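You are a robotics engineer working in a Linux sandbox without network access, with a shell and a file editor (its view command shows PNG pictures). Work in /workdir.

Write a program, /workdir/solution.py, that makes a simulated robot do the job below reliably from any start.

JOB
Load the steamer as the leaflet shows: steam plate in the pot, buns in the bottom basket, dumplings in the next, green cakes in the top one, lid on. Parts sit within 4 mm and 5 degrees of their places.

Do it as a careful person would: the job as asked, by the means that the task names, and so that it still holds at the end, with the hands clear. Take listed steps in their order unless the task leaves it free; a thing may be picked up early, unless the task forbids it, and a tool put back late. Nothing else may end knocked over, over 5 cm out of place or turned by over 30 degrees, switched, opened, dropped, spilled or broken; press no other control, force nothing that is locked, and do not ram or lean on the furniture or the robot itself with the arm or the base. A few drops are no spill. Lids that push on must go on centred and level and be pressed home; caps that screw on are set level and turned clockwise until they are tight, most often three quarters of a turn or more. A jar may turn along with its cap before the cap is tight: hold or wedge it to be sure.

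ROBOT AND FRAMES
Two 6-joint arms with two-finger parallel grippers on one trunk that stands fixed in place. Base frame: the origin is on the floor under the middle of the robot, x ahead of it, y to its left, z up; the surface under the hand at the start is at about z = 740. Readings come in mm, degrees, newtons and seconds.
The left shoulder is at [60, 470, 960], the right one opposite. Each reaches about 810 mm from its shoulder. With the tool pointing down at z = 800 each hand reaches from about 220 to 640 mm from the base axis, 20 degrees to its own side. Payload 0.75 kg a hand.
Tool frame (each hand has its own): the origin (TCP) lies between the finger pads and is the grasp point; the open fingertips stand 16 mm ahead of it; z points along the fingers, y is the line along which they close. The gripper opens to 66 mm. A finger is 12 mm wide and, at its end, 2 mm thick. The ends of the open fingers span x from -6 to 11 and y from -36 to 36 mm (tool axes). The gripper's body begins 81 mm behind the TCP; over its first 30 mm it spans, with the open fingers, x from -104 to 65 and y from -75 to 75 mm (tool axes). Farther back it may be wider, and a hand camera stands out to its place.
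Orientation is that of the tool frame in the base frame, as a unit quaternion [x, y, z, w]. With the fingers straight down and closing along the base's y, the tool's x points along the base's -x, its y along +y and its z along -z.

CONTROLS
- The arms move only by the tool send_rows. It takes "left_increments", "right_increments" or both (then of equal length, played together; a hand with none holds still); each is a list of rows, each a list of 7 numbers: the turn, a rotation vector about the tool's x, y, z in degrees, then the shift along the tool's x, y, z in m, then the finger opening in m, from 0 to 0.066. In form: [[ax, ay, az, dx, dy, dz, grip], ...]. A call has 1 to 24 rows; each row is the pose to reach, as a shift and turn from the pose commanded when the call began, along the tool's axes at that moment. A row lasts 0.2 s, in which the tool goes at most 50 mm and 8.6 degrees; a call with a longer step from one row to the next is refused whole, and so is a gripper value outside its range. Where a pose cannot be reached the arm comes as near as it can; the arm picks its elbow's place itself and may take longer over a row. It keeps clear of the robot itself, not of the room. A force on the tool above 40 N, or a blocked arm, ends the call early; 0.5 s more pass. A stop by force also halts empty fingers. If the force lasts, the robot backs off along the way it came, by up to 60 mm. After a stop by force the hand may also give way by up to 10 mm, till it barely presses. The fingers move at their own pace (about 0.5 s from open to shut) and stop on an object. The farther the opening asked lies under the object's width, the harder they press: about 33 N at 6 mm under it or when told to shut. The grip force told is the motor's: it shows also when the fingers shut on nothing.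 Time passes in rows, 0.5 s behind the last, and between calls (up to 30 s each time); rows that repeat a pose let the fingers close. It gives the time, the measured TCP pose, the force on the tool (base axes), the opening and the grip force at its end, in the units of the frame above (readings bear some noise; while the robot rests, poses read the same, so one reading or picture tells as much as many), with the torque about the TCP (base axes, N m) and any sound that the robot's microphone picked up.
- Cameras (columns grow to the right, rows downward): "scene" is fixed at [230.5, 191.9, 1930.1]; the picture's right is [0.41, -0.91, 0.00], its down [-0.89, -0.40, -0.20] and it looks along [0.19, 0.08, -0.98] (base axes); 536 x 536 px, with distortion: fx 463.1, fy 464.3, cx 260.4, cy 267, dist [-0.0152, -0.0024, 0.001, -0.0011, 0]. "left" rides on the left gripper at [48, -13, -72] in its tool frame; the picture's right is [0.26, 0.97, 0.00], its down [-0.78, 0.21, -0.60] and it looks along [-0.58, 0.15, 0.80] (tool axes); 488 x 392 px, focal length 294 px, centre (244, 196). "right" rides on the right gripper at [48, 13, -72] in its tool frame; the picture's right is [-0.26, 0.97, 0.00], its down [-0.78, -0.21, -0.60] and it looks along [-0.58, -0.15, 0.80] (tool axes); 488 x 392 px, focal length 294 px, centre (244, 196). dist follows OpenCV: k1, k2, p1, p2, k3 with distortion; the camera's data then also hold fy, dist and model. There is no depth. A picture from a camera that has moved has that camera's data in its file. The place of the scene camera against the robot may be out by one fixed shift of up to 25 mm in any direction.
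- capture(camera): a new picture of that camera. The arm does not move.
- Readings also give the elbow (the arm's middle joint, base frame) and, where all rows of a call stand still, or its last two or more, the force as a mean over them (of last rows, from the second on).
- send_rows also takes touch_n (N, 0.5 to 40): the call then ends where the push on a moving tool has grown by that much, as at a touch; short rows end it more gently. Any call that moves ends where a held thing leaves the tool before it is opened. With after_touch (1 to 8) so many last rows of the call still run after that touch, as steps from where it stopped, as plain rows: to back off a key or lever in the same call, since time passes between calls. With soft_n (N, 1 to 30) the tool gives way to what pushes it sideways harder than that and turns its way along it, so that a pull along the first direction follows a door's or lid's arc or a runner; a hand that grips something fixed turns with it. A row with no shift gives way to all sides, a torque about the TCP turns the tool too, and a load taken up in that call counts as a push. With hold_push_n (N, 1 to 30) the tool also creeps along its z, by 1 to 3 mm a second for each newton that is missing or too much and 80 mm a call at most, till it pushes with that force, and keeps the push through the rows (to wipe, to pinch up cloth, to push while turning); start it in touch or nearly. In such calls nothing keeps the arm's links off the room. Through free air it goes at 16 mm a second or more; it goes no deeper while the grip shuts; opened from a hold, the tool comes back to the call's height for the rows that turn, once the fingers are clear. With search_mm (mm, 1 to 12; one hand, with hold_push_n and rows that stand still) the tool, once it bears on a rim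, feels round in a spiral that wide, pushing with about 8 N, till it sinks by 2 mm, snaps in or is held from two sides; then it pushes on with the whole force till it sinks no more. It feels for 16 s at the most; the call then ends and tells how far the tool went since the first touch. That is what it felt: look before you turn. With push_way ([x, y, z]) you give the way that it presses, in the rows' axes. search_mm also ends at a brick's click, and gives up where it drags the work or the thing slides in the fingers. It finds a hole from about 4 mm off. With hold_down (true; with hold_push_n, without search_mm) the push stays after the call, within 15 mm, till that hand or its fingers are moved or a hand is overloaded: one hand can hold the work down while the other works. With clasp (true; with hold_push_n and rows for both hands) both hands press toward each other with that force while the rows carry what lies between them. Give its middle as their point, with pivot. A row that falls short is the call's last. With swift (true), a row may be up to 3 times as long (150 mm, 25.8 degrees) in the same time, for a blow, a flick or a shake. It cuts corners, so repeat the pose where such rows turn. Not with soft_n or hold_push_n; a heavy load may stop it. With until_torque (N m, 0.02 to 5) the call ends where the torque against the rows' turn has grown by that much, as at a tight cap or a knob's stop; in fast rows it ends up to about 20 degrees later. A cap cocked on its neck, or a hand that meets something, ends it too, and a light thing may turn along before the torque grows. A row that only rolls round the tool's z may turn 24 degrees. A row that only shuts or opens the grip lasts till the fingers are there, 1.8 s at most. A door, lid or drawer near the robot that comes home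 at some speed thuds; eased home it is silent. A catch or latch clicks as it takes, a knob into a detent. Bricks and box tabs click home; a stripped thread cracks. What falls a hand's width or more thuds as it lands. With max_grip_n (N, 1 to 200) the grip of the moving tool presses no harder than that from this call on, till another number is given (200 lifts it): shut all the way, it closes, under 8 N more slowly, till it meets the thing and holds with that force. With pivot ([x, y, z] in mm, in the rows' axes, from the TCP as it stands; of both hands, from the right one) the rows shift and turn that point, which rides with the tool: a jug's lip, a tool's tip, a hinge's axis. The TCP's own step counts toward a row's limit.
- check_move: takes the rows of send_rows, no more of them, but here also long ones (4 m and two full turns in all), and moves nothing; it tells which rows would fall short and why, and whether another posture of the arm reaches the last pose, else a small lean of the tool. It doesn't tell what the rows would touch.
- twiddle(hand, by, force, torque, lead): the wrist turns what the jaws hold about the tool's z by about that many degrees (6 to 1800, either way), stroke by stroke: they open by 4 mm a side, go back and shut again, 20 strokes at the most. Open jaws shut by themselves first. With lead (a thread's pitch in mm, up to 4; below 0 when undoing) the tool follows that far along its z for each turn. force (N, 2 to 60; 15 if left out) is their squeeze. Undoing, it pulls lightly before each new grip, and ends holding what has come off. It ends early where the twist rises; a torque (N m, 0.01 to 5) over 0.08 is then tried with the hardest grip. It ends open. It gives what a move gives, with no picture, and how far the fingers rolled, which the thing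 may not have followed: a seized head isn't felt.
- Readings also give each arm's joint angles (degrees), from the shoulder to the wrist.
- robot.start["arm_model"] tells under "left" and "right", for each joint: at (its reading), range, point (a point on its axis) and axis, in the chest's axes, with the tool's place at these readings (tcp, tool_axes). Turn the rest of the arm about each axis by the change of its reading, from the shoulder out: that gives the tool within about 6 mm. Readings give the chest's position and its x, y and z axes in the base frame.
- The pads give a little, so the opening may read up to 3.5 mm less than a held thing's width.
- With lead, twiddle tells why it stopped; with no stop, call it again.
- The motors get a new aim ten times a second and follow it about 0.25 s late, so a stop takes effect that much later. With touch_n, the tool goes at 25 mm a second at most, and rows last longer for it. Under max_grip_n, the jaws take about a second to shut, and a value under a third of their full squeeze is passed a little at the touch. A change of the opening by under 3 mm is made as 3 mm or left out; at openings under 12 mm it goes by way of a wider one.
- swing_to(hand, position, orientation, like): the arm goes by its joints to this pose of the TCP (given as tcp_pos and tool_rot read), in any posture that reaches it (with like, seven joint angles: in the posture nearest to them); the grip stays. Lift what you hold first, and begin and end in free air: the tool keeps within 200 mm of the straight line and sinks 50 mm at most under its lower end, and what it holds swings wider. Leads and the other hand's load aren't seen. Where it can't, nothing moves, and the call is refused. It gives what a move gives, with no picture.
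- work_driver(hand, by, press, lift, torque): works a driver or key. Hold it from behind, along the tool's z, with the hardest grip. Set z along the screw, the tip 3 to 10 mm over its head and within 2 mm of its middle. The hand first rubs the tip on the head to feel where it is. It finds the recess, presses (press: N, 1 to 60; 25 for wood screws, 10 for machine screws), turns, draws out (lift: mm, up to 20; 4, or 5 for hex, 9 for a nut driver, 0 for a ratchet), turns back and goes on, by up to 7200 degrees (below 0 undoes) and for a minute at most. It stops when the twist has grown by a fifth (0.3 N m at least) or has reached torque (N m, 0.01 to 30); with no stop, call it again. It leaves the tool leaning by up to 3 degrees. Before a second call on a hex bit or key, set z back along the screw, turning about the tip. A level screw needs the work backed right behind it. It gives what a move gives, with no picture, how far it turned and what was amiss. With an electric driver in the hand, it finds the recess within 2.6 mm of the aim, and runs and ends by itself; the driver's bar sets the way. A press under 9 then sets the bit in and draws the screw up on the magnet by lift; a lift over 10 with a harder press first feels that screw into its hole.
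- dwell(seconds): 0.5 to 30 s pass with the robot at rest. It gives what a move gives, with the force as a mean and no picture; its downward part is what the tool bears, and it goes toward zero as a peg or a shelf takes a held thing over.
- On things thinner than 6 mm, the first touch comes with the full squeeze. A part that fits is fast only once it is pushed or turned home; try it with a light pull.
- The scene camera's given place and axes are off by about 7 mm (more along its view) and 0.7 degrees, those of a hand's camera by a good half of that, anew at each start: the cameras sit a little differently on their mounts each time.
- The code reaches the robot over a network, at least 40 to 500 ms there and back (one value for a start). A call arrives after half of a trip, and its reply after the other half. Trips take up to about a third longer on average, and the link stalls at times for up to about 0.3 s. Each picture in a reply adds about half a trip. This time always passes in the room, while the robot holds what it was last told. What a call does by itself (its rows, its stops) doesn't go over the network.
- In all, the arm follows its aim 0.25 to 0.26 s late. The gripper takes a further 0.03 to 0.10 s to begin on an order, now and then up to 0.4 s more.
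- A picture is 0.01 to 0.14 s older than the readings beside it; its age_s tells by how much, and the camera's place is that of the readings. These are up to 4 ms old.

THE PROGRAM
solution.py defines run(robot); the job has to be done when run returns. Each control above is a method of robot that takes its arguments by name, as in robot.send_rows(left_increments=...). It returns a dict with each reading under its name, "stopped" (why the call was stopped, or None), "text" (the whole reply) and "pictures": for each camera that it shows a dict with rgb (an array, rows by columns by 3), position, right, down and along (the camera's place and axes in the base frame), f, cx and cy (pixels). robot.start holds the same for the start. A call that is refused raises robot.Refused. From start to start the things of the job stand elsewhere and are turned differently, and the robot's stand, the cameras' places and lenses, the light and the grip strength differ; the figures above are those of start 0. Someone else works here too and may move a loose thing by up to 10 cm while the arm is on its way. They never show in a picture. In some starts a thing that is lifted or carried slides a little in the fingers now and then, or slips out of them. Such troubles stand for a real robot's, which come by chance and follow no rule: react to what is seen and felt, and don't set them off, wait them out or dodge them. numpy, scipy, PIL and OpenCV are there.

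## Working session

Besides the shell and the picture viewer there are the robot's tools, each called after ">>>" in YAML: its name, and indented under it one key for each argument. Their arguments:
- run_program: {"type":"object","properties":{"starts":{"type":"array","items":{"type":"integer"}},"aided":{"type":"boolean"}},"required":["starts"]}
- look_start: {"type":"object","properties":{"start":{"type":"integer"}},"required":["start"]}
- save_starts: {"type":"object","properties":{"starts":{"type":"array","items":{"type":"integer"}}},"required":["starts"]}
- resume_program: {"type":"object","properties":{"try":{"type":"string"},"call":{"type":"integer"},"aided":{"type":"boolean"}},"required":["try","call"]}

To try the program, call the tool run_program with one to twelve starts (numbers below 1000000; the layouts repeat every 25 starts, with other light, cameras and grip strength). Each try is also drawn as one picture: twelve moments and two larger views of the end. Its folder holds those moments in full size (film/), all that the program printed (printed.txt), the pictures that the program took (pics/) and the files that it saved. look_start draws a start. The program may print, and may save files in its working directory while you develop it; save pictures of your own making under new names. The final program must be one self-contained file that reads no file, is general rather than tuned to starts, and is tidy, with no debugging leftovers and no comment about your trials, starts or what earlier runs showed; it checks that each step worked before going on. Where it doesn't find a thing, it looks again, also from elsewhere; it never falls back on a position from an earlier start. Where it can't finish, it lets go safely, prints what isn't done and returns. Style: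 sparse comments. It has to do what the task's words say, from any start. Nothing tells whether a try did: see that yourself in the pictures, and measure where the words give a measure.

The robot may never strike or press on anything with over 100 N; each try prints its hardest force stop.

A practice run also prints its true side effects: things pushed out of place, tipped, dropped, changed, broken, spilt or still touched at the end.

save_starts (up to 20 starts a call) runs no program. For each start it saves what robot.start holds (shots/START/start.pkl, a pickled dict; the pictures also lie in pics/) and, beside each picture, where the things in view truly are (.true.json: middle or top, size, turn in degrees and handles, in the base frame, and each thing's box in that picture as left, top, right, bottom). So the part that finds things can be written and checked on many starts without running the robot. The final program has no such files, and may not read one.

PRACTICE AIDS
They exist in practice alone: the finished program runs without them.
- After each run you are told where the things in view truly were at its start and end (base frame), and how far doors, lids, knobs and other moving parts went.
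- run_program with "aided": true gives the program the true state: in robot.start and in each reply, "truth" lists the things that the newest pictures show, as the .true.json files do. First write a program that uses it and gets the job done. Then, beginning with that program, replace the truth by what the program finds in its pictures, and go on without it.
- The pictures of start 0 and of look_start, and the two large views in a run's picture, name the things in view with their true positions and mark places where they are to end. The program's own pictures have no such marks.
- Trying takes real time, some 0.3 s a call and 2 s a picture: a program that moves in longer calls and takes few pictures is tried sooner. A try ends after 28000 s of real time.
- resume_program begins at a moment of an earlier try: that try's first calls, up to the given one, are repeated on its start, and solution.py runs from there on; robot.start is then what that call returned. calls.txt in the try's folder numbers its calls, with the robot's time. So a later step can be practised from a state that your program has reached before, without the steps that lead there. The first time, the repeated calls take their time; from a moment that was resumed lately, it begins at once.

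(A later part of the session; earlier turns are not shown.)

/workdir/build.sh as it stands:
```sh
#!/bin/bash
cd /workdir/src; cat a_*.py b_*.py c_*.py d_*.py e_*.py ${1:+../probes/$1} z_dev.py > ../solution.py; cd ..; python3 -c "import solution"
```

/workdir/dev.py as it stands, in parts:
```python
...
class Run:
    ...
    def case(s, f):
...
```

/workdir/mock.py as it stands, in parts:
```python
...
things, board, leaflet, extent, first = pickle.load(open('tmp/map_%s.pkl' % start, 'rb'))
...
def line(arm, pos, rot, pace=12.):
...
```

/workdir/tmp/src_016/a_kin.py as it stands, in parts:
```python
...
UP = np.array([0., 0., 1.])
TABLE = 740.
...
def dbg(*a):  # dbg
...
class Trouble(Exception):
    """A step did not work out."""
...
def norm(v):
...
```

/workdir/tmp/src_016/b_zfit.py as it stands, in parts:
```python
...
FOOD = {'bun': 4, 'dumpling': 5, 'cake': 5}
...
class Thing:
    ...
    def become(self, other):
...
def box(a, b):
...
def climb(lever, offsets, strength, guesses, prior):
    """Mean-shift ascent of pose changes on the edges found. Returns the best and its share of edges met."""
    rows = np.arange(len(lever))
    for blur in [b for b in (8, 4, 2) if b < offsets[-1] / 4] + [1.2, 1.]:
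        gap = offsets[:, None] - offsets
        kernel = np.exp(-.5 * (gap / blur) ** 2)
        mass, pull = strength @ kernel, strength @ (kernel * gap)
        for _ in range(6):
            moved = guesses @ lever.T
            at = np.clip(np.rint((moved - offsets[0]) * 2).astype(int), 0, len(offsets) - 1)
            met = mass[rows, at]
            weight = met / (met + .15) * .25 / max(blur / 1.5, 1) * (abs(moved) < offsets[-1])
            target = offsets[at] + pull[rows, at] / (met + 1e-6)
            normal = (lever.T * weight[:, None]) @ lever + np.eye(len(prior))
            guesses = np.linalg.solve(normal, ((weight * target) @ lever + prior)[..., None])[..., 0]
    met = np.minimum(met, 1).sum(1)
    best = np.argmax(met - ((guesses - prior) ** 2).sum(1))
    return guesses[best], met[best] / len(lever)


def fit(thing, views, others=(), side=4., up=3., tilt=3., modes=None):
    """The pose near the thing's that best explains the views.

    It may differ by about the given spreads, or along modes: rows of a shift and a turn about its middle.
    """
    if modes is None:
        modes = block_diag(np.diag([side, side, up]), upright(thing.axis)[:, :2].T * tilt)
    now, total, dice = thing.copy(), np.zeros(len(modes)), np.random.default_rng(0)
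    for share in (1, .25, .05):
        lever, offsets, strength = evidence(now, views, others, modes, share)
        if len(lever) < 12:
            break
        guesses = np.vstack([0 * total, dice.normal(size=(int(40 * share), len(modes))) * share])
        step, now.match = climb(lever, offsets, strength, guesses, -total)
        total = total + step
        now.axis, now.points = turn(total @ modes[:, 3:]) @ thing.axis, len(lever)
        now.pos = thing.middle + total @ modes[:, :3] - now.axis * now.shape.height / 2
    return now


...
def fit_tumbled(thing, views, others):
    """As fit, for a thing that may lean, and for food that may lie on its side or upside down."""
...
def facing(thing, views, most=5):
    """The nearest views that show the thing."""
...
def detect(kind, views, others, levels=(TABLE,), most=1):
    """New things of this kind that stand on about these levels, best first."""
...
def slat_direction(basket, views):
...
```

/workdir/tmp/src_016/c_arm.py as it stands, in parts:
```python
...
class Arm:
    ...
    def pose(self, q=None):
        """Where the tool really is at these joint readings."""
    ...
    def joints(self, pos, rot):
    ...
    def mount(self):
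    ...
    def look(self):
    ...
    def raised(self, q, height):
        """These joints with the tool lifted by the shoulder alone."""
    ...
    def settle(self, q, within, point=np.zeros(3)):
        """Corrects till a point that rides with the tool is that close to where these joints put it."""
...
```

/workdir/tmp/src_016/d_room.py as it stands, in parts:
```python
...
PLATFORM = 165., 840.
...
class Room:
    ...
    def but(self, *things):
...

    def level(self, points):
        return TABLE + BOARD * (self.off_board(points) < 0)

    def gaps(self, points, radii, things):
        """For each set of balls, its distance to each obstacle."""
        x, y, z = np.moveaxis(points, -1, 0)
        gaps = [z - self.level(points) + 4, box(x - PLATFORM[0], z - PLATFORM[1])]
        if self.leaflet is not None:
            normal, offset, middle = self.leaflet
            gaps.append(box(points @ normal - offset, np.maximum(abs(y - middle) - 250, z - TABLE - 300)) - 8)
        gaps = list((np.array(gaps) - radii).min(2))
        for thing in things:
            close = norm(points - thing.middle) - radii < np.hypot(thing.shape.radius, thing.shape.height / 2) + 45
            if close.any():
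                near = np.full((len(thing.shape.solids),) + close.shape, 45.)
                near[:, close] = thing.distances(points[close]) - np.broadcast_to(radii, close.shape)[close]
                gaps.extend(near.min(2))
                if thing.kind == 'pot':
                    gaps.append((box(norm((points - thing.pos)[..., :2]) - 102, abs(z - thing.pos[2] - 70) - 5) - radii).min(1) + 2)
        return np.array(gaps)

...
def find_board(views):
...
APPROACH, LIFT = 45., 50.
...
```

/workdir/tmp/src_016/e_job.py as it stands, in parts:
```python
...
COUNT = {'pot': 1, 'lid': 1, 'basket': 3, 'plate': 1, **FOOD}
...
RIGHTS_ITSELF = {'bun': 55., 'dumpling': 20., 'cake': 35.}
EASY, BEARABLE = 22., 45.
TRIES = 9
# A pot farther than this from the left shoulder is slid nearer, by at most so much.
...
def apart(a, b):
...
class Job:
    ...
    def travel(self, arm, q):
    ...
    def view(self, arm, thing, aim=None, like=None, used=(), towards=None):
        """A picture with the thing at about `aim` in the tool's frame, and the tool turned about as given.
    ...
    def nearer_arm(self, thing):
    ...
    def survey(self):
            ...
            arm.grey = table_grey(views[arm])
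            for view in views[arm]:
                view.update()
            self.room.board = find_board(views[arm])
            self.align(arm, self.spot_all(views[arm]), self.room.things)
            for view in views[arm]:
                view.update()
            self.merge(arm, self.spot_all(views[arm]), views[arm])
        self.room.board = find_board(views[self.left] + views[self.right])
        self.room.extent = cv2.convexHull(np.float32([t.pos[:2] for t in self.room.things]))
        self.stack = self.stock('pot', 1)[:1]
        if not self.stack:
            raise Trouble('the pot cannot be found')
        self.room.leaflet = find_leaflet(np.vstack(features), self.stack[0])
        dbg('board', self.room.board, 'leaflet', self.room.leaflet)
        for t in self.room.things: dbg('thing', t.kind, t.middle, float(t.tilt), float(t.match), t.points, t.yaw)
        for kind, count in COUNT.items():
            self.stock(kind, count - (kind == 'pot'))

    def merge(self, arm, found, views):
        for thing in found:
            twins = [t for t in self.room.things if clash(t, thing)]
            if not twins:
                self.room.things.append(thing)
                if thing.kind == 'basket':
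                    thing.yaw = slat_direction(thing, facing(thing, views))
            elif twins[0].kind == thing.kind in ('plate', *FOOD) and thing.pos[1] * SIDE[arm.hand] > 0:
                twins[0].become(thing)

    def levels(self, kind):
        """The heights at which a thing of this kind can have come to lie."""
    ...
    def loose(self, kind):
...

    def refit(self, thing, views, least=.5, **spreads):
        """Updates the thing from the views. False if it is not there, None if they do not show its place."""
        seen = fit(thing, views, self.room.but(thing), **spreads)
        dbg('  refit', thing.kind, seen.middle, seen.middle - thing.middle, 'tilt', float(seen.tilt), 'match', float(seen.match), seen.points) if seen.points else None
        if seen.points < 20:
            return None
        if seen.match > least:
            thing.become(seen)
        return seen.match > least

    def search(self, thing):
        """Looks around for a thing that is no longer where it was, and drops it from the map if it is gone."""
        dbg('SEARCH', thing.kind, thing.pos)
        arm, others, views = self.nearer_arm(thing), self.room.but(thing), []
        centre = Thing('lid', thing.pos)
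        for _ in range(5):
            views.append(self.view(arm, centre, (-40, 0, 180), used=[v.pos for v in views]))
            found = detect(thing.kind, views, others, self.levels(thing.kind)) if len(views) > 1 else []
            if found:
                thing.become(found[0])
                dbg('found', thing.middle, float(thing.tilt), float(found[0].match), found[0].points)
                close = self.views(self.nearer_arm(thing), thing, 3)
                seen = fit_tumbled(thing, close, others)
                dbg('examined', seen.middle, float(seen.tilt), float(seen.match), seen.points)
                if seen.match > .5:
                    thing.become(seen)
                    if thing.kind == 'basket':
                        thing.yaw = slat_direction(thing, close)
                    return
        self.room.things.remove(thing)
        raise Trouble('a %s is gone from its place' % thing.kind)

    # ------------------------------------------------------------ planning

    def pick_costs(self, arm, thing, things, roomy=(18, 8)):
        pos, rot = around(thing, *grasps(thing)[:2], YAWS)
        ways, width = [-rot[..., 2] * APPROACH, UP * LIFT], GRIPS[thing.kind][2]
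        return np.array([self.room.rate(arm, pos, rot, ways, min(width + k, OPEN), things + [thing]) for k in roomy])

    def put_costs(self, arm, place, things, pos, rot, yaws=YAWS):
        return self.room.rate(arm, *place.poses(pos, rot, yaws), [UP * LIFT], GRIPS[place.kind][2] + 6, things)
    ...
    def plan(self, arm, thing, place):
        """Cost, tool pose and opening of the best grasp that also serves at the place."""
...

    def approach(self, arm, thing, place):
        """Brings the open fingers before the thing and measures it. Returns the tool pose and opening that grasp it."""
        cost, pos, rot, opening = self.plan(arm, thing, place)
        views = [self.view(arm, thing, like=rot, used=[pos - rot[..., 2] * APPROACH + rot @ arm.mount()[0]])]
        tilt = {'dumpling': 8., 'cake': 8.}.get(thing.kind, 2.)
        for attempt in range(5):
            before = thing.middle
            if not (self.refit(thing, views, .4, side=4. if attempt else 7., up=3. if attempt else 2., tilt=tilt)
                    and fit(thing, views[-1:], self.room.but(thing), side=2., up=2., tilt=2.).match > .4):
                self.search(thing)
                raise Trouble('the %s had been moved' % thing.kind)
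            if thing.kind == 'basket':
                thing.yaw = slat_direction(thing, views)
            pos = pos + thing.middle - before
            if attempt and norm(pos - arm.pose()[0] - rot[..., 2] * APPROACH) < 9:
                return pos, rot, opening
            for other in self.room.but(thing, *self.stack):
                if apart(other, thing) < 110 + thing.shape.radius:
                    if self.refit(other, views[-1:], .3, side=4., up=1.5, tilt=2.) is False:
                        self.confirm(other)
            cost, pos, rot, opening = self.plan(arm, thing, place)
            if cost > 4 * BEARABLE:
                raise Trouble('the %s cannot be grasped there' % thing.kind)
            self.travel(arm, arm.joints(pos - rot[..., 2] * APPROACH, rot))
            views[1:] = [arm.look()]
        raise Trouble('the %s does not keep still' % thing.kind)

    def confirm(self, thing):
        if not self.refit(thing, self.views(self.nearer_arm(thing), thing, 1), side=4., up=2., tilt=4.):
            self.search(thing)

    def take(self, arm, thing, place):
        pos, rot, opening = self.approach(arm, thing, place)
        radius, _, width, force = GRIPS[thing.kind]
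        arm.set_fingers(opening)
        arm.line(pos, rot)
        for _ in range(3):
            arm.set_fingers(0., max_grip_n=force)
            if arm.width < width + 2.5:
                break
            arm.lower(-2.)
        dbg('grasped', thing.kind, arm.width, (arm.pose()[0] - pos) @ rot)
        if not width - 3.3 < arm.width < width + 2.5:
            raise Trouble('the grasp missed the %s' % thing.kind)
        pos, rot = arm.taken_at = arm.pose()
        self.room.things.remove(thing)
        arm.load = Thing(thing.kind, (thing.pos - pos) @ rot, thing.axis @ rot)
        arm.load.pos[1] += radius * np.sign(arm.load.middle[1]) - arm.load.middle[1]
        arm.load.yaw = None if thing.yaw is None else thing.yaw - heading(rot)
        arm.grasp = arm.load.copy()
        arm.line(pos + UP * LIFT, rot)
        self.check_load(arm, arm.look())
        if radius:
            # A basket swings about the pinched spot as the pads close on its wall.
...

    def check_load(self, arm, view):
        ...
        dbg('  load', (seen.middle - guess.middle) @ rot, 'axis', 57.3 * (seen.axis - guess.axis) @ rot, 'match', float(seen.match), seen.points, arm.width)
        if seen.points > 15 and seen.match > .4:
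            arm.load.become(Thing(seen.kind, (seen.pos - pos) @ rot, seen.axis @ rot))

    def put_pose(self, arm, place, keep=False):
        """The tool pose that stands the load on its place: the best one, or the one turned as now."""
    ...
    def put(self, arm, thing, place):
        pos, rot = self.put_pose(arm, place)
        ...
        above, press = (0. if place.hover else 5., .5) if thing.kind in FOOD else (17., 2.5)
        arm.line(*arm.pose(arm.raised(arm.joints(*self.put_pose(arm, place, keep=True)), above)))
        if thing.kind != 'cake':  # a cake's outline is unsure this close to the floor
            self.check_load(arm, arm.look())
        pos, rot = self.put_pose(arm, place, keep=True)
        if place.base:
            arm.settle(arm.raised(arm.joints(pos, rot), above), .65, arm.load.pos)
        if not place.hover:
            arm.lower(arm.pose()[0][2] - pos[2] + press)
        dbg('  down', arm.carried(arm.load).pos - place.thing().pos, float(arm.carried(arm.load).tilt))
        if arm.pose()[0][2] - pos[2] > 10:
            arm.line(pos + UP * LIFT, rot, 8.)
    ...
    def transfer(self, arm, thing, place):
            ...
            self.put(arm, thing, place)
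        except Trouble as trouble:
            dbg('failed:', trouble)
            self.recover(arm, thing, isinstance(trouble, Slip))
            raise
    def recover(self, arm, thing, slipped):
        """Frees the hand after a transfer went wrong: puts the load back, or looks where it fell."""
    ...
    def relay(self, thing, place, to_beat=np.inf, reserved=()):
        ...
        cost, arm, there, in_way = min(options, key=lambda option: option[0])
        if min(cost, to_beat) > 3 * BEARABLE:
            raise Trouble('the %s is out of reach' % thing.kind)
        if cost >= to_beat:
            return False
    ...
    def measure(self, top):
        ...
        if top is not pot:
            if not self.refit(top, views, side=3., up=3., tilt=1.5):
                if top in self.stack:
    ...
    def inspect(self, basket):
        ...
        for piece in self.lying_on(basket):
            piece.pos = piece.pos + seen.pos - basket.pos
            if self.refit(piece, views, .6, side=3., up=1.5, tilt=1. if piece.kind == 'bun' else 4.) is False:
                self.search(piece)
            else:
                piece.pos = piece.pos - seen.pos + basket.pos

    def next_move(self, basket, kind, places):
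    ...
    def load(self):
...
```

View /workdir/tmp/x.png

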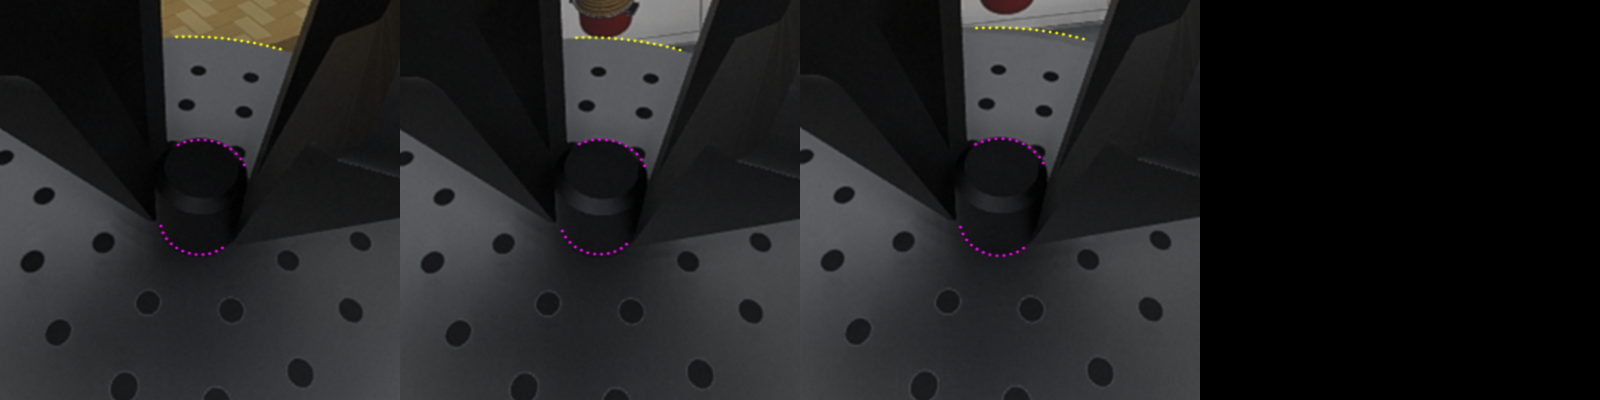

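```bash
cd /workdir && python3 - <<'E'
import pickle,glob,re,numpy as np
for run in sorted(glob.glob('runs/01[56]_*')):
    try: L=open(run+'/notes.txt').read().split('\n'); log=pickle.load(open(run+'/log.pkl','rb'))
    except Exception: continue
    out=[]
    for i,l in enumerate(L):
        if 'slipped' in l:
            c=int(l.split()[0]); g=[x for x in L[:i] if ' grasped ' in x][-1]; gc=int(g.split()[0]); hand=[x for x in L[:i] if 'TRANSFER' in x][-1].split()[2]
            f=[log[j][2].get(hand+'_grasp_force') for j in range(gc-1,c)]; f=[x for x in f if x is not None]
            row=re.search(r'row (\d+)',log[c-1][2].get('stopped') or '')
            out.append('%s@%d(+%d w%s F%s r%s)'%(l.split()[3],c,c-gc,g.split()[3][:4],f[0],row and row[1]))
    print(run[5:],sum('TRANSFER' in l for l in L),' '.join(out))
E
```

```text
015_start10 46 bun@107(+2 w47.9 F3.5 r9)
015_start13 4 cake@103(+4 w38.2 F3.4 r9)
015_start14 9 
015_start16 8 
015_start17 5 
015_start2 27 cake@683(+4 w38.3 F5.6 r9)
015_start23 13 dumpling@108(+2 w33.8 F3.9 r9)
015_start3 5 
015_start5 49 
015_start8 35 bun@259(+2 w48.6 F3.8 r7) cake@709(+4 w37.8 F5.5 r7) cake@953(+2 w38.2 F5.9 r9)
016_start1 32 dumpling@524(+1 w33.9 F5.6 r6) cake@711(+3 w37.8 F4.1 r9)
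016_start10 34 basket@238(+1 w10.8 F33.2 r8) cake@828(+1 w37.8 F6.6 r6)
016_start11 26 basket@132(+1 w9.80 F32.9 r10) bun@261(+1 w47.7 F5.6 r9)
016_start13 29 
016_start16 31 
016_start17 33 basket@209(+1 w9.80 F33.3 r8) cake@612(+3 w38.1 F4.9 r8) cake@713(+1 w38.4 F4.4 r9) cake@742(+1 w37.8 F4.5 r8)
016_start20 33 basket@151(+1 w10.2 F33.2 rNone)
016_start3 10 
016_start5 31 
016_start7 25 
```

```bash
cd /workdir && python3 - <<'E'
import re
def sub(path, old, new, n=1):
    s=open(path).read(); assert s.count(old)==n, (old, s.count(old)); open(path,'w').write(s.replace(old,new))
R='src/d_room.py'; J='src/e_job.py'; F='src/b_zfit.py'
sub(R,'''    def level(self, points):''','''    def off_leaflet(self, points):
        if self.leaflet is None:
            return np.full(points.shape[:-1], 999.)
        normal, offset, middle = self.leaflet
        return box(points @ normal - offset, np.maximum(abs(points[..., 1] - middle) - 250, points[..., 2] - TABLE - 300))

    def level(self, points):''')
sub(R,'''        x, y, z = np.moveaxis(points, -1, 0)
        gaps = [z - self.level(points) + 4, box(x - PLATFORM[0], z - PLATFORM[1])]
        if self.leaflet is not None:
            normal, offset, middle = self.leaflet
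            gaps.append(box(points @ normal - offset, np.maximum(abs(y - middle) - 250, z - TABLE - 300)) - 8)
''','''        x, z = points[..., 0], points[..., 2]
        gaps = [z - self.level(points) + 4, box(x - PLATFORM[0], z - PLATFORM[1]), self.off_leaflet(points) - 8]
''')
sub(F,'''now.match = climb(lever, offsets, strength, guesses, -total)''','''now.match = climb(lever, offsets, strength, guesses, -total)''')
sub(F,'''    return guesses[best], met[best] / len(lever)''','''    return guesses[best], float(met[best] / len(lever))''')
sub(J,'''EASY, BEARABLE = 22., 45.
''','''# The share of its outline that has to show for a thing to count as there. A bun's is often lost in shade.
PRESENT = {'bun': .38, 'dumpling': .42, 'cake': .42, 'plate': .6, 'basket': .62, 'lid': .6}
EASY, BEARABLE = 22., 45.
''')
sub(J,'''        self.room.board = find_board(views[self.left] + views[self.right])
        self.room.extent = cv2.convexHull(np.float32([t.pos[:2] for t in self.room.things]))
''','''        views = views[self.left] + views[self.right]
        self.room.board = find_board(views)
        for kind, count in COUNT.items():
            if len(self.loose(kind)) > count:
                ranked = sorted(self.loose(kind), key=lambda t: -fit(t, facing(t, views), self.room.but(t)).match)
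                dbg('SURPLUS', [(t.kind, t.pos) for t in ranked[count:]])
                self.room.things = self.room.but(*ranked[count:])
''')
sub(J,'''        dbg('board', self.room.board,''','''        self.room.things = self.real(self.room.things)
        self.room.extent = cv2.convexHull(np.float32([t.pos[:2] for t in self.room.things]))
        dbg('board', self.room.board,''')
sub(J,'''    def merge(self, arm, found, views):
        for thing in found:
''','''    def real(self, things):
        """These things without the leaflet's drawings of them."""
        return [t for t in things if t in self.stack or self.room.off_leaflet(t.middle) > 10]

    def merge(self, arm, found, views):
        for thing in self.real(found):
''')
sub(J,'''    def refit(self, thing, views, least=.5, **spreads):''','''    def refit(self, thing, views, least, **spreads):''')
s=open(J).read()
a=s.index('    def search(self, thing):'); b=s.index('    # ------------------------------------------------------------ planning')
s=s[:a]+'''    def examine(self, thing):
        """Measures the thing from close by, however it lies. False if it is not there."""
        views = self.views(self.nearer_arm(thing), thing, 3)
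        seen = fit_tumbled(thing, views, self.room.but(thing))
        dbg('examined', seen.middle, float(seen.tilt), float(seen.match), seen.points)
        if seen.match < PRESENT[thing.kind] + .06 * (thing.kind in FOOD):
            return False
        thing.become(seen)
        if thing.kind == 'basket':
            thing.yaw = slat_direction(thing, views)
        return True

    def search(self, thing):
        """Looks around for a thing that is no longer where it was, and drops it from the map if it is gone."""
        dbg('SEARCH', thing.kind, thing.pos)
        arm, others, views = self.nearer_arm(thing), self.room.but(thing), []
        centre = Thing('lid', thing.pos)
        for _ in range(5):
            views.append(self.view(arm, centre, (-40, 0, 180), used=[v.pos for v in views]))
            found = self.real(detect(thing.kind, views, others, self.levels(thing.kind))) if len(views) > 1 else []
            if found:
                thing.become(found[0])
                dbg('found', thing.middle, float(thing.tilt), float(found[0].match), found[0].points)
                if self.examine(thing):
                    return
        self.room.things.remove(thing)
        raise Trouble('a %s is gone from its place' % thing.kind)

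    def confirm(self, thing):
        if not self.examine(thing):
            self.search(thing)

'''+s[b:]
a=s.index('    def approach(self'); b=s.index('    def take(self')
s=s[:a]+'''    def approach(self, arm, thing, place):
        """Brings the open fingers before the thing and measures it. Returns the tool pose and opening that grasp it."""
        cost, pos, rot, opening = self.plan(arm, thing, place)
        views = [self.view(arm, thing, like=rot, used=[pos - rot[..., 2] * APPROACH + rot @ arm.mount()[0]])]
        tilt, least = {'dumpling': 8., 'cake': 8.}.get(thing.kind, 2.), PRESENT[thing.kind]
        for attempt in range(5):
            before = thing.middle
            if not (self.refit(thing, views, least, side=4. if attempt else 7., up=3. if attempt else 2., tilt=tilt)
                    and fit(thing, views[-1:], self.room.but(thing), side=2., up=2., tilt=2.).match > least):
                self.search(thing)
                raise Trouble('the %s had been moved' % thing.kind)
            if thing.kind == 'basket':
                thing.yaw = slat_direction(thing, views)
            self.check_neighbours(thing, views[-1])
            pos = pos + thing.middle - before
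            if attempt and norm(pos - arm.pose()[0] - rot[..., 2] * APPROACH) < 9:
                return pos, rot, opening
            cost, pos, rot, opening = self.plan(arm, thing, place)
            if cost > 4 * BEARABLE:
                raise Trouble('the %s cannot be grasped there' % thing.kind)
            self.travel(arm, arm.joints(pos - rot[..., 2] * APPROACH, rot))
            views[1:] = [arm.look()]
        raise Trouble('the %s does not keep still' % thing.kind)

    def check_neighbours(self, thing, view):
        for other in self.room.but(thing, *self.stack):
            if apart(other, thing) < 130 + thing.shape.radius:
                if self.refit(other, [view], PRESENT[other.kind] - .1, side=3., up=1., tilt=1.) is False:
                    self.confirm(other)

'''+s[b:]
open(J,'w').write(s)
sub(J,'''        if seen.points > 15 and seen.match > .4:''','''        if seen.points > 15 and seen.match > (.7 if seen.kind == 'plate' else .4):''')
sub(J,'''        arm.line(*arm.pose(arm.raised(arm.joints(*self.put_pose(arm, place, keep=True)), above)))
        if thing.kind != 'cake':  # a cake's outline is unsure this close to the floor
''','''        pos, rot = self.put_pose(arm, place, keep=True)
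        if thing.kind == 'plate' and place.base:  # centred before it enters the pot's collar
            arm.settle(arm.joints(pos + UP * 29, rot), 1., arm.load.pos)
            above = 6.
        arm.line(*arm.pose(arm.raised(arm.joints(pos, rot), above)))
        if thing.kind not in ('cake', 'plate'):  # their outlines are unsure this low down
''')
sub(J,'''        if min(cost, to_beat) > 3 * BEARABLE:
''','''        if min(cost, to_beat) > 3 * BEARABLE:
            self.confirm(thing)
''')
sub(J,'''            if not self.refit(top, views, side=3., up=3., tilt=1.5):''','''            if not self.refit(top, views, .5, side=3., up=3., tilt=1.5):''')
sub(J,'''            piece.pos = piece.pos + seen.pos - basket.pos
            if self.refit(piece, views, .6, side=3., up=1.5, tilt=1. if piece.kind == 'bun' else 4.) is False:
                self.search(piece)
            else:
                piece.pos = piece.pos - seen.pos + basket.pos
''','''            expected = piece.pos = piece.pos + seen.pos - basket.pos
            least, tilt = (.42, 1.) if piece.kind == 'bun' else (.54, 4.)
            if self.refit(piece, views, least, side=3., up=1.5, tilt=tilt) and norm(piece.pos - expected) < 6:
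                piece.pos = piece.pos - seen.pos + basket.pos
            else:
                self.confirm(piece)
''')
E
grep -n "self.search\|self.confirm" src/e_job.py; cat mock.py | head -120
```

```text
282:            self.search(thing)
364:                self.search(thing)
383:                    self.confirm(other)
509:        self.search(thing)
527:            self.confirm(thing)
536:            self.search(thing)
602:                self.search(top)
704:                self.confirm(piece)
"""Kinematic stand-in for the simulator, to exercise the job's logic. usage: mock.py start [seed slip]"""
import sys, dev
from dev import *
start = sys.argv[1]; seed = int(sys.argv[2]) if len(sys.argv) > 2 else 0; SLIP = float(sys.argv[3]) if len(sys.argv) > 3 else 0
rng = np.random.default_rng(seed)
things, board, leaflet, extent, first = pickle.load(open('tmp/map_%s.pkl' % start, 'rb'))
def make():
    out = []
    for k, p, a, y in things: t = Thing(k, p, a); t.yaw = y; out.append(t)
    return out
W = Room(); W.things, W.board, W.leaflet = make(), board, leaflet
W.things[0].yaw = -30. if start != '13' else -3.
def fall(t, random=False):
    m = t.middle; tilt = t.tilt
    if t.kind in FOOD:
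        if random: tilt = rng.choice([0, 90, 180] if t.kind != 'bun' else [0, 180]); t.axis = circle(36)[rng.integers(36)]; m = m + rng.normal(size=3) * 15
        side = unit(t.axis * [1, 1, 0])
        lim = {'bun': (70, 70), 'dumpling': (35, 140), 'cake': (50, 125)}[t.kind]
        t.axis = UP if tilt < lim[0] else -UP if tilt >= lim[1] else side
    else: t.axis = UP
    z = W.level(m)
    for o in W.things:
        d = norm((o.pos - m)[:2])
        if o is not t and o.kind not in FOOD and d < o.shape.radius and o.pos[2] < m[2]:
            z = max(z, o.pos[2] + (SEAT.get((t.kind, o.kind), 0) if t.kind not in FOOD else {'basket': 12, 'lid': 24}.get(o.kind, 3)))
    t.pos = m - t.axis * t.shape.height / 2
    t.pos = t.pos + UP * (z - t.put(t.shape.dome if t.kind in FOOD else t.shape.skin)[:, 2].min())
class Robot:
    class Refused(Exception): pass
    start = first; calls = 0; worst = 0
    def __init__(s): s.held = {}; s.w = dict(left=66., right=66.)
    def reply(s, stopped=None):
        s.calls += 1; return dict(stopped=stopped)
    def swing_to(s, hand, position, orientation):
        s.q[hand] = s.cmd[hand] = inverse(hand, np.array(position), Rot.from_quat(orientation).as_matrix()); return s.reply()
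    def send_rows(s, max_grip_n=None, **k):
        (name, rows), = k.items(); h = name.split('_')[0]; p0, r0 = forward(h, s.cmd[h]); assert len(rows) <= 24
        for row in np.array(rows):
            p, r = p0 + r0 @ row[3:6] * 1000, r0 @ turn(row[:3]); s.q[h] = s.cmd[h] = inverse(h, p, r)
            if h in s.held:
                t, lp, la, ly = s.held[h]; t.pos, t.axis = p + r @ lp, r @ la
                if ly is not None: t.yaw = ly + heading(r)
                if row[6] > .001: del s.held[h]; t.pos = t.pos + rng.normal(size=3) * .9; fall(t)
                elif rng.random() < SLIP:
                    del s.held[h]; fall(t, True); s.w[h] = 0; print('   (slip %s -> %s tilt %.0f)' % (t.kind, t.middle.round(), t.tilt)); return s.reply('stopped: the held thing left the tool; x')
            if h not in s.held:
                if row[6] < .001 and s.w[h] > 0:
                    s.w[h] = 0
                    for t in W.things[1:]:
                        rad, hh, w, _ = GRIPS[t.kind]; rel = p + r @ PINCH - t.pos - t.axis * hh
                        if abs(norm(rel) - rad) < 7: s.held[h] = t, (t.pos - p) @ r, t.axis @ r, None if t.yaw is None else t.yaw - heading(r); s.w[h] = w - .5; break
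                elif row[6] > .001: s.w[h] = row[6] * 1000
            load = s.held[h][0] if h in s.held else None
            g = W.gaps(*body(arms[h], s.q[h][None], max(s.w[h], 12)), W.but(load)).min()
            if g < -3.5: print('   (hand gap %.1f at %s)' % (g, p.round()))
        return s.reply()
robot = Robot(); job = Job(robot); arms = {a.hand: a for a in job.arms}
robot.q = {h: a.q for h, a in arms.items()}; robot.cmd = dict(robot.q)
def note(arm, reply): arm.q, arm.width = robot.q[arm.hand], robot.w[arm.hand]
Arm.note = note; Arm.play = lambda arm, q: (np.zeros(6), np.zeros(6))
class Shot:
    def __init__(s, arm): s.pos = arm.camera(arm.q)[0]; s.axes = arm.camera(arm.q)[1]; robot.calls += 1
    def sees(s, t): return unit(t.middle - s.pos) @ s.axes[:, 2] > .75 and norm(t.middle - s.pos) < 600
Arm.look = lambda arm: Shot(arm)
def true(t, reach):
    c = [o for o in W.things if o.kind == t.kind and norm(o.middle - t.middle) < reach]
    return min(c, key=lambda o: norm(o.middle - t.middle)) if c else None
def seen_as(o):
    t = o.copy(); t.match, t.points = .8, 200; return t
def fit(t, views, others=(), *a, **k):
    o = true(t, 16); out = t.copy(); out.points = 200 * any(v.sees(t) for v in views)
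    return seen_as(o) if o and out.points and o.axis @ t.axis > .8 else out
def fit_tumbled(t, views, others): return seen_as(true(t, 16)) if true(t, 16) else t.copy()
def detect(kind, views, others, levels=(TABLE,), most=1):
    return [seen_as(o) for o in W.things if o.kind == kind and any(v.sees(o) for v in views) and not any(clash(o, k) for k in others) and (o.pos[2] < 790 or abs(o.middle[2] - np.array(levels) - 15).min() < 20)][:most]
dev.fit, dev.fit_tumbled, dev.detect = fit, fit_tumbled, detect
dev.slat_direction = lambda t, v: true(t, 16).yaw; dev.handle_direction = lambda t, v: W.things[0].yaw
dev.red_wall = lambda v, pot: W.things[0].pos + [-14, -58, 40]
_line = Arm.line
def line(arm, pos, rot, pace=12.):
    if pace == 5.: W.things[0].pos = job.stack[0].pos + [1, -1, 0]
    _line(arm, pos, rot, pace)
Arm.line = line
def survey():
    for a in job.arms: a.swing(job.rest(a))
    r = job.room; r.things, r.board, r.leaflet, r.extent = make(), board, leaflet, extent; job.stack = r.things[:1]
job.survey = survey
t0 = time.time()
try: job.load(); job.park()
except Trouble as e: print('STOPPED', e)
finally: open('tmp/mock_%s.txt' % start, 'w').write('\n'.join(n for n in dev._NOTES if '   follow' not in n and '   route' not in n))
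puts = [float(n.split()[-1]) for n in dev._NOTES if ' put ' in n]
print(start, 'left', job.to_do, 'calls', robot.calls, 'transfers', sum('TRANSFER' in n for n in dev._NOTES), 'worst puts', sorted(puts)[-3:], '%.0fs' % (time.time() - t0))
```

```bash
cd /workdir && cat > tmp/c8.py <<'E'
import sys; sys.path.insert(0,'/workdir')
from dev import *
import collections
D=collections.defaultdict(list)
for run in sys.argv[1:]:
    R=Run(run)
    for f in R.fits:
        if f['by']=='approach<take':
            g,v,o,kw,out=R.case(f)
            for t in o:
                if t.kind!='pot' and (t.kind in FOOD or t.pos[2]<800) and apart(t,g)<130+g.shape.radius:
                    s=fit(t,v,[x for x in o if x is not t]+[g],side=3.,up=1.,tilt=1.)
                    if s.points>=20:
                        T=[x for x in R.log[v[0].index][2].get('truth') or [] if t.kind in x['name']]
                        D[t.kind].append((s.match,s.points,min([norm(x['centre']-t.middle) for x in T]+[999]),norm(s.pos-t.pos),run[5:],f['call']))
for k,v in D.items():
    a=np.array([x[:4] for x in v]); print(k,len(v),'match',np.percentile(a[:,0],[1,5,25,50]),'shift',np.percentile(a[:,3],[50,95,99]))
    print('    ',['%.2f %d d%.0f s%.1f %s:%d'%x for x in sorted(v)[:9] if x[0]<PRESENT[k]])
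E
time python3 tmp/c8.py runs/016_start{1,10,11,13,16,17,20,3,5,7}
```

```text
dumpling 260 match [0.   0.52 0.65 0.71] shift [0.68 2.09 2.79]
     ['0.00 31 d53 s0.0 016_start3:183', '0.00 38 d53 s0.0 016_start3:181', '0.00 40 d53 s0.0 016_start3:312', '0.00 51 d54 s0.0 016_start3:112', '0.00 52 d54 s0.0 016_start3:114', '0.00 68 d53 s0.0 016_start3:314', '0.00 68 d53 s0.0 016_start3:289', '0.00 68 d53 s0.0 016_start3:291', '0.40 58 d3 s0.2 016_start17:348']
cake 193 match [0.54 0.64 0.73 0.78] shift [0.92 3.39 4.96]
     []
lid 19 match [0.71 0.72 0.8  0.83] shift [0.94 2.6  2.84]
     []
bun 98 match [0.11 0.58 0.68 0.75] shift [0.88 1.94 3.09]
     ['0.06 38 d11 s1.4 016_start11:256', '0.11 40 d11 s0.7 016_start11:254']
basket 6 match [0.87 0.87 0.87 0.88] shift [0.78 0.93 0.94]
     []
real	0m17.200s
user	0m16.294s
sys	0m0.852s
```

```bash
cd /workdir && python3 - <<'E'
def sub(path, old, new, n=1):
    s=open(path).read(); assert s.count(old)==n, (old, s.count(old)); open(path,'w').write(s.replace(old,new))
J='src/e_job.py'
sub(J,'''        except Trouble as trouble:
            dbg('failed:', trouble)
            self.recover(arm, thing, isinstance(trouble, Slip))''','''        except Exception as trouble:
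            dbg('failed:', trouble)
            self.recover(arm, thing, isinstance(trouble, Slip))''')
sub(J,'''        except Trouble as trouble:
            print('stopped:', trouble)''','''        except Exception as trouble:
            print('stopped:', trouble)
            dbg(__import__('traceback').format_exc())''')
E
./build.sh && (timeout 500 python3 mock.py 3 1 0.004 > tmp/m1.txt 2>&1 & timeout 500 python3 mock.py 16 2 0.004 > tmp/m2.txt 2>&1; wait; tail -12 tmp/m1.txt tmp/m2.txt 2>/dev/null || (tail -n 12 tmp/m1.txt; tail -n 12 tmp/m2.txt))
```

```text
trying again: the left arm was stopped: the held thing left the tool
trying again: the dumpling had been moved
   (slip cake -> [564. 207. 944.] tilt 180)
   (hand gap -7.3 at [571. 216. 960.])
   (hand gap -7.3 at [571. 216. 960.])
   (hand gap -7.3 at [571. 216. 960.])
   (hand gap -8.2 at [571. 216. 963.])
   (hand gap -5.6 at [571. 216. 970.])
trying again: the cake slipped out of the fingers
   (slip lid -> [513. 143. 989.] tilt 0)
trying again: the lid slipped out of the fingers
3 left [] calls 1183 transfers 50 worst puts [11.99, 13.64, 14.95] 217s
   (hand gap -8.7 at [562. 208. 910.])
   (hand gap -8.7 at [562. 208. 910.])
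   (hand gap -8.7 at [562. 208. 910.])
   (hand gap -5.1 at [562. 208. 910.])
   (hand gap -5.1 at [562. 208. 910.])
   (hand gap -5.1 at [562. 208. 910.])
   (hand gap -4.9 at [562. 208. 913.])
   (hand gap -4.9 at [562. 208. 920.])
   (hand gap -3.8 at [562. 208. 929.])
trying again: the grasp missed the dumpling
   (hand gap -5.8 at [565. 216. 921.])
   (hand gap -5.6 at [563. 211. 914.])
```

```bash
cd /workdir && V=1 python3 tmp/t11.py runs/016_start3 runs/016_start20 2>&1 | grep -v 'thing\|align\|calib' | cut -c1-220
```

```text
runs/016_start3 20 59s ['lid d999 m0.69 t0/None', 'cake d84 m0.71 t1/0', 'cake d101 m0.73 t0/0']
0 SURPLUS [('basket', array([795.16, 151.11, 775.64]))]
0 board (array([401.26, -53.7 ]), array([[ 1.  , -0.03],
       [ 0.03,  1.  ]]), array([ 76.19, 255.97])) leaflet (array([-0.87, -0.02,  0.49]), np.float64(-292.2265260843536), np.float64(150.09423047595678))
runs/016_start20 20 36s ['lid d999 m0.78 t0/None', 'plate d25 m0.78 t0/0', 'dumpling d22 m0.79 t1/0', 'cake d25 m0.87 t3/0', 'cake d141 m0.87 t1/0', 'cake d105 m0.86 t1/0']
0 SURPLUS [('dumpling', array([ 411.6 , -297.09,  773.51]))]
0 board (array([315.92, -63.38]), array([[ 0.03, -1.  ],
       [ 1.  ,  0.03]]), array([255.24,  75.98])) leaflet (array([-0.86,  0.05,  0.51]), np.float64(-226.0213884241658), np.float64(81.94850094670088))
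```

```bash
cd /workdir && grep -v 'hand gap' tmp/m2.txt | head -30; grep -c 'hand gap' tmp/m2.txt; grep -v 'hand gap' tmp/m1.txt | head -30
```

```text
   (slip plate -> [427.   1. 759.] tilt 0)
trying again: the plate slipped out of the fingers
   (slip basket -> [499. 321. 766.] tilt 0)
trying again: the basket slipped out of the fingers
   (slip dumpling -> [560. 202. 905.] tilt 90)
trying again: the dumpling slipped out of the fingers
trying again: the grasp missed the dumpling
trying again: the grasp missed the dumpling
trying again: the grasp missed the dumpling
trying again: the grasp missed the dumpling
trying again: the grasp missed the dumpling
trying again: the grasp missed the dumpling
trying again: the grasp missed the dumpling
trying again: the grasp missed the dumpling
trying again: the grasp missed the dumpling
trying again: the grasp missed the dumpling
192
   (slip bun -> [599. 134. 860.] tilt 0)
trying again: the bun slipped out of the fingers
   (slip bun -> [348.  85. 764.] tilt 180)
trying again: the bun slipped out of the fingers
   (slip bun -> [558. 229. 859.] tilt 180)
trying again: the bun slipped out of the fingers
   (slip dumpling -> [ 374. -139.  766.] tilt 90)
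trying again: the left arm was stopped: the held thing left the tool
trying again: the dumpling had been moved
   (slip dumpling -> [ 390. -117.  763.] tilt 180)
trying again: the left arm was stopped: the held thing left the tool
trying again: the dumpling had been moved
   (slip cake -> [564. 207. 944.] tilt 180)
trying again: the cake slipped out of the fingers
   (slip lid -> [513. 143. 989.] tilt 0)
trying again: the lid slipped out of the fingers
3 left [] calls 1183 transfers 50 worst puts [11.99, 13.64, 14.95] 217s
```

```bash
cd /workdir && ./build.sh && rm -rf tmp/src_018 && cp -r src tmp/src_018 && df -h /workdir | tail -1
```

```text
/dev/vda        252G  4.6G   77G   6% /
```

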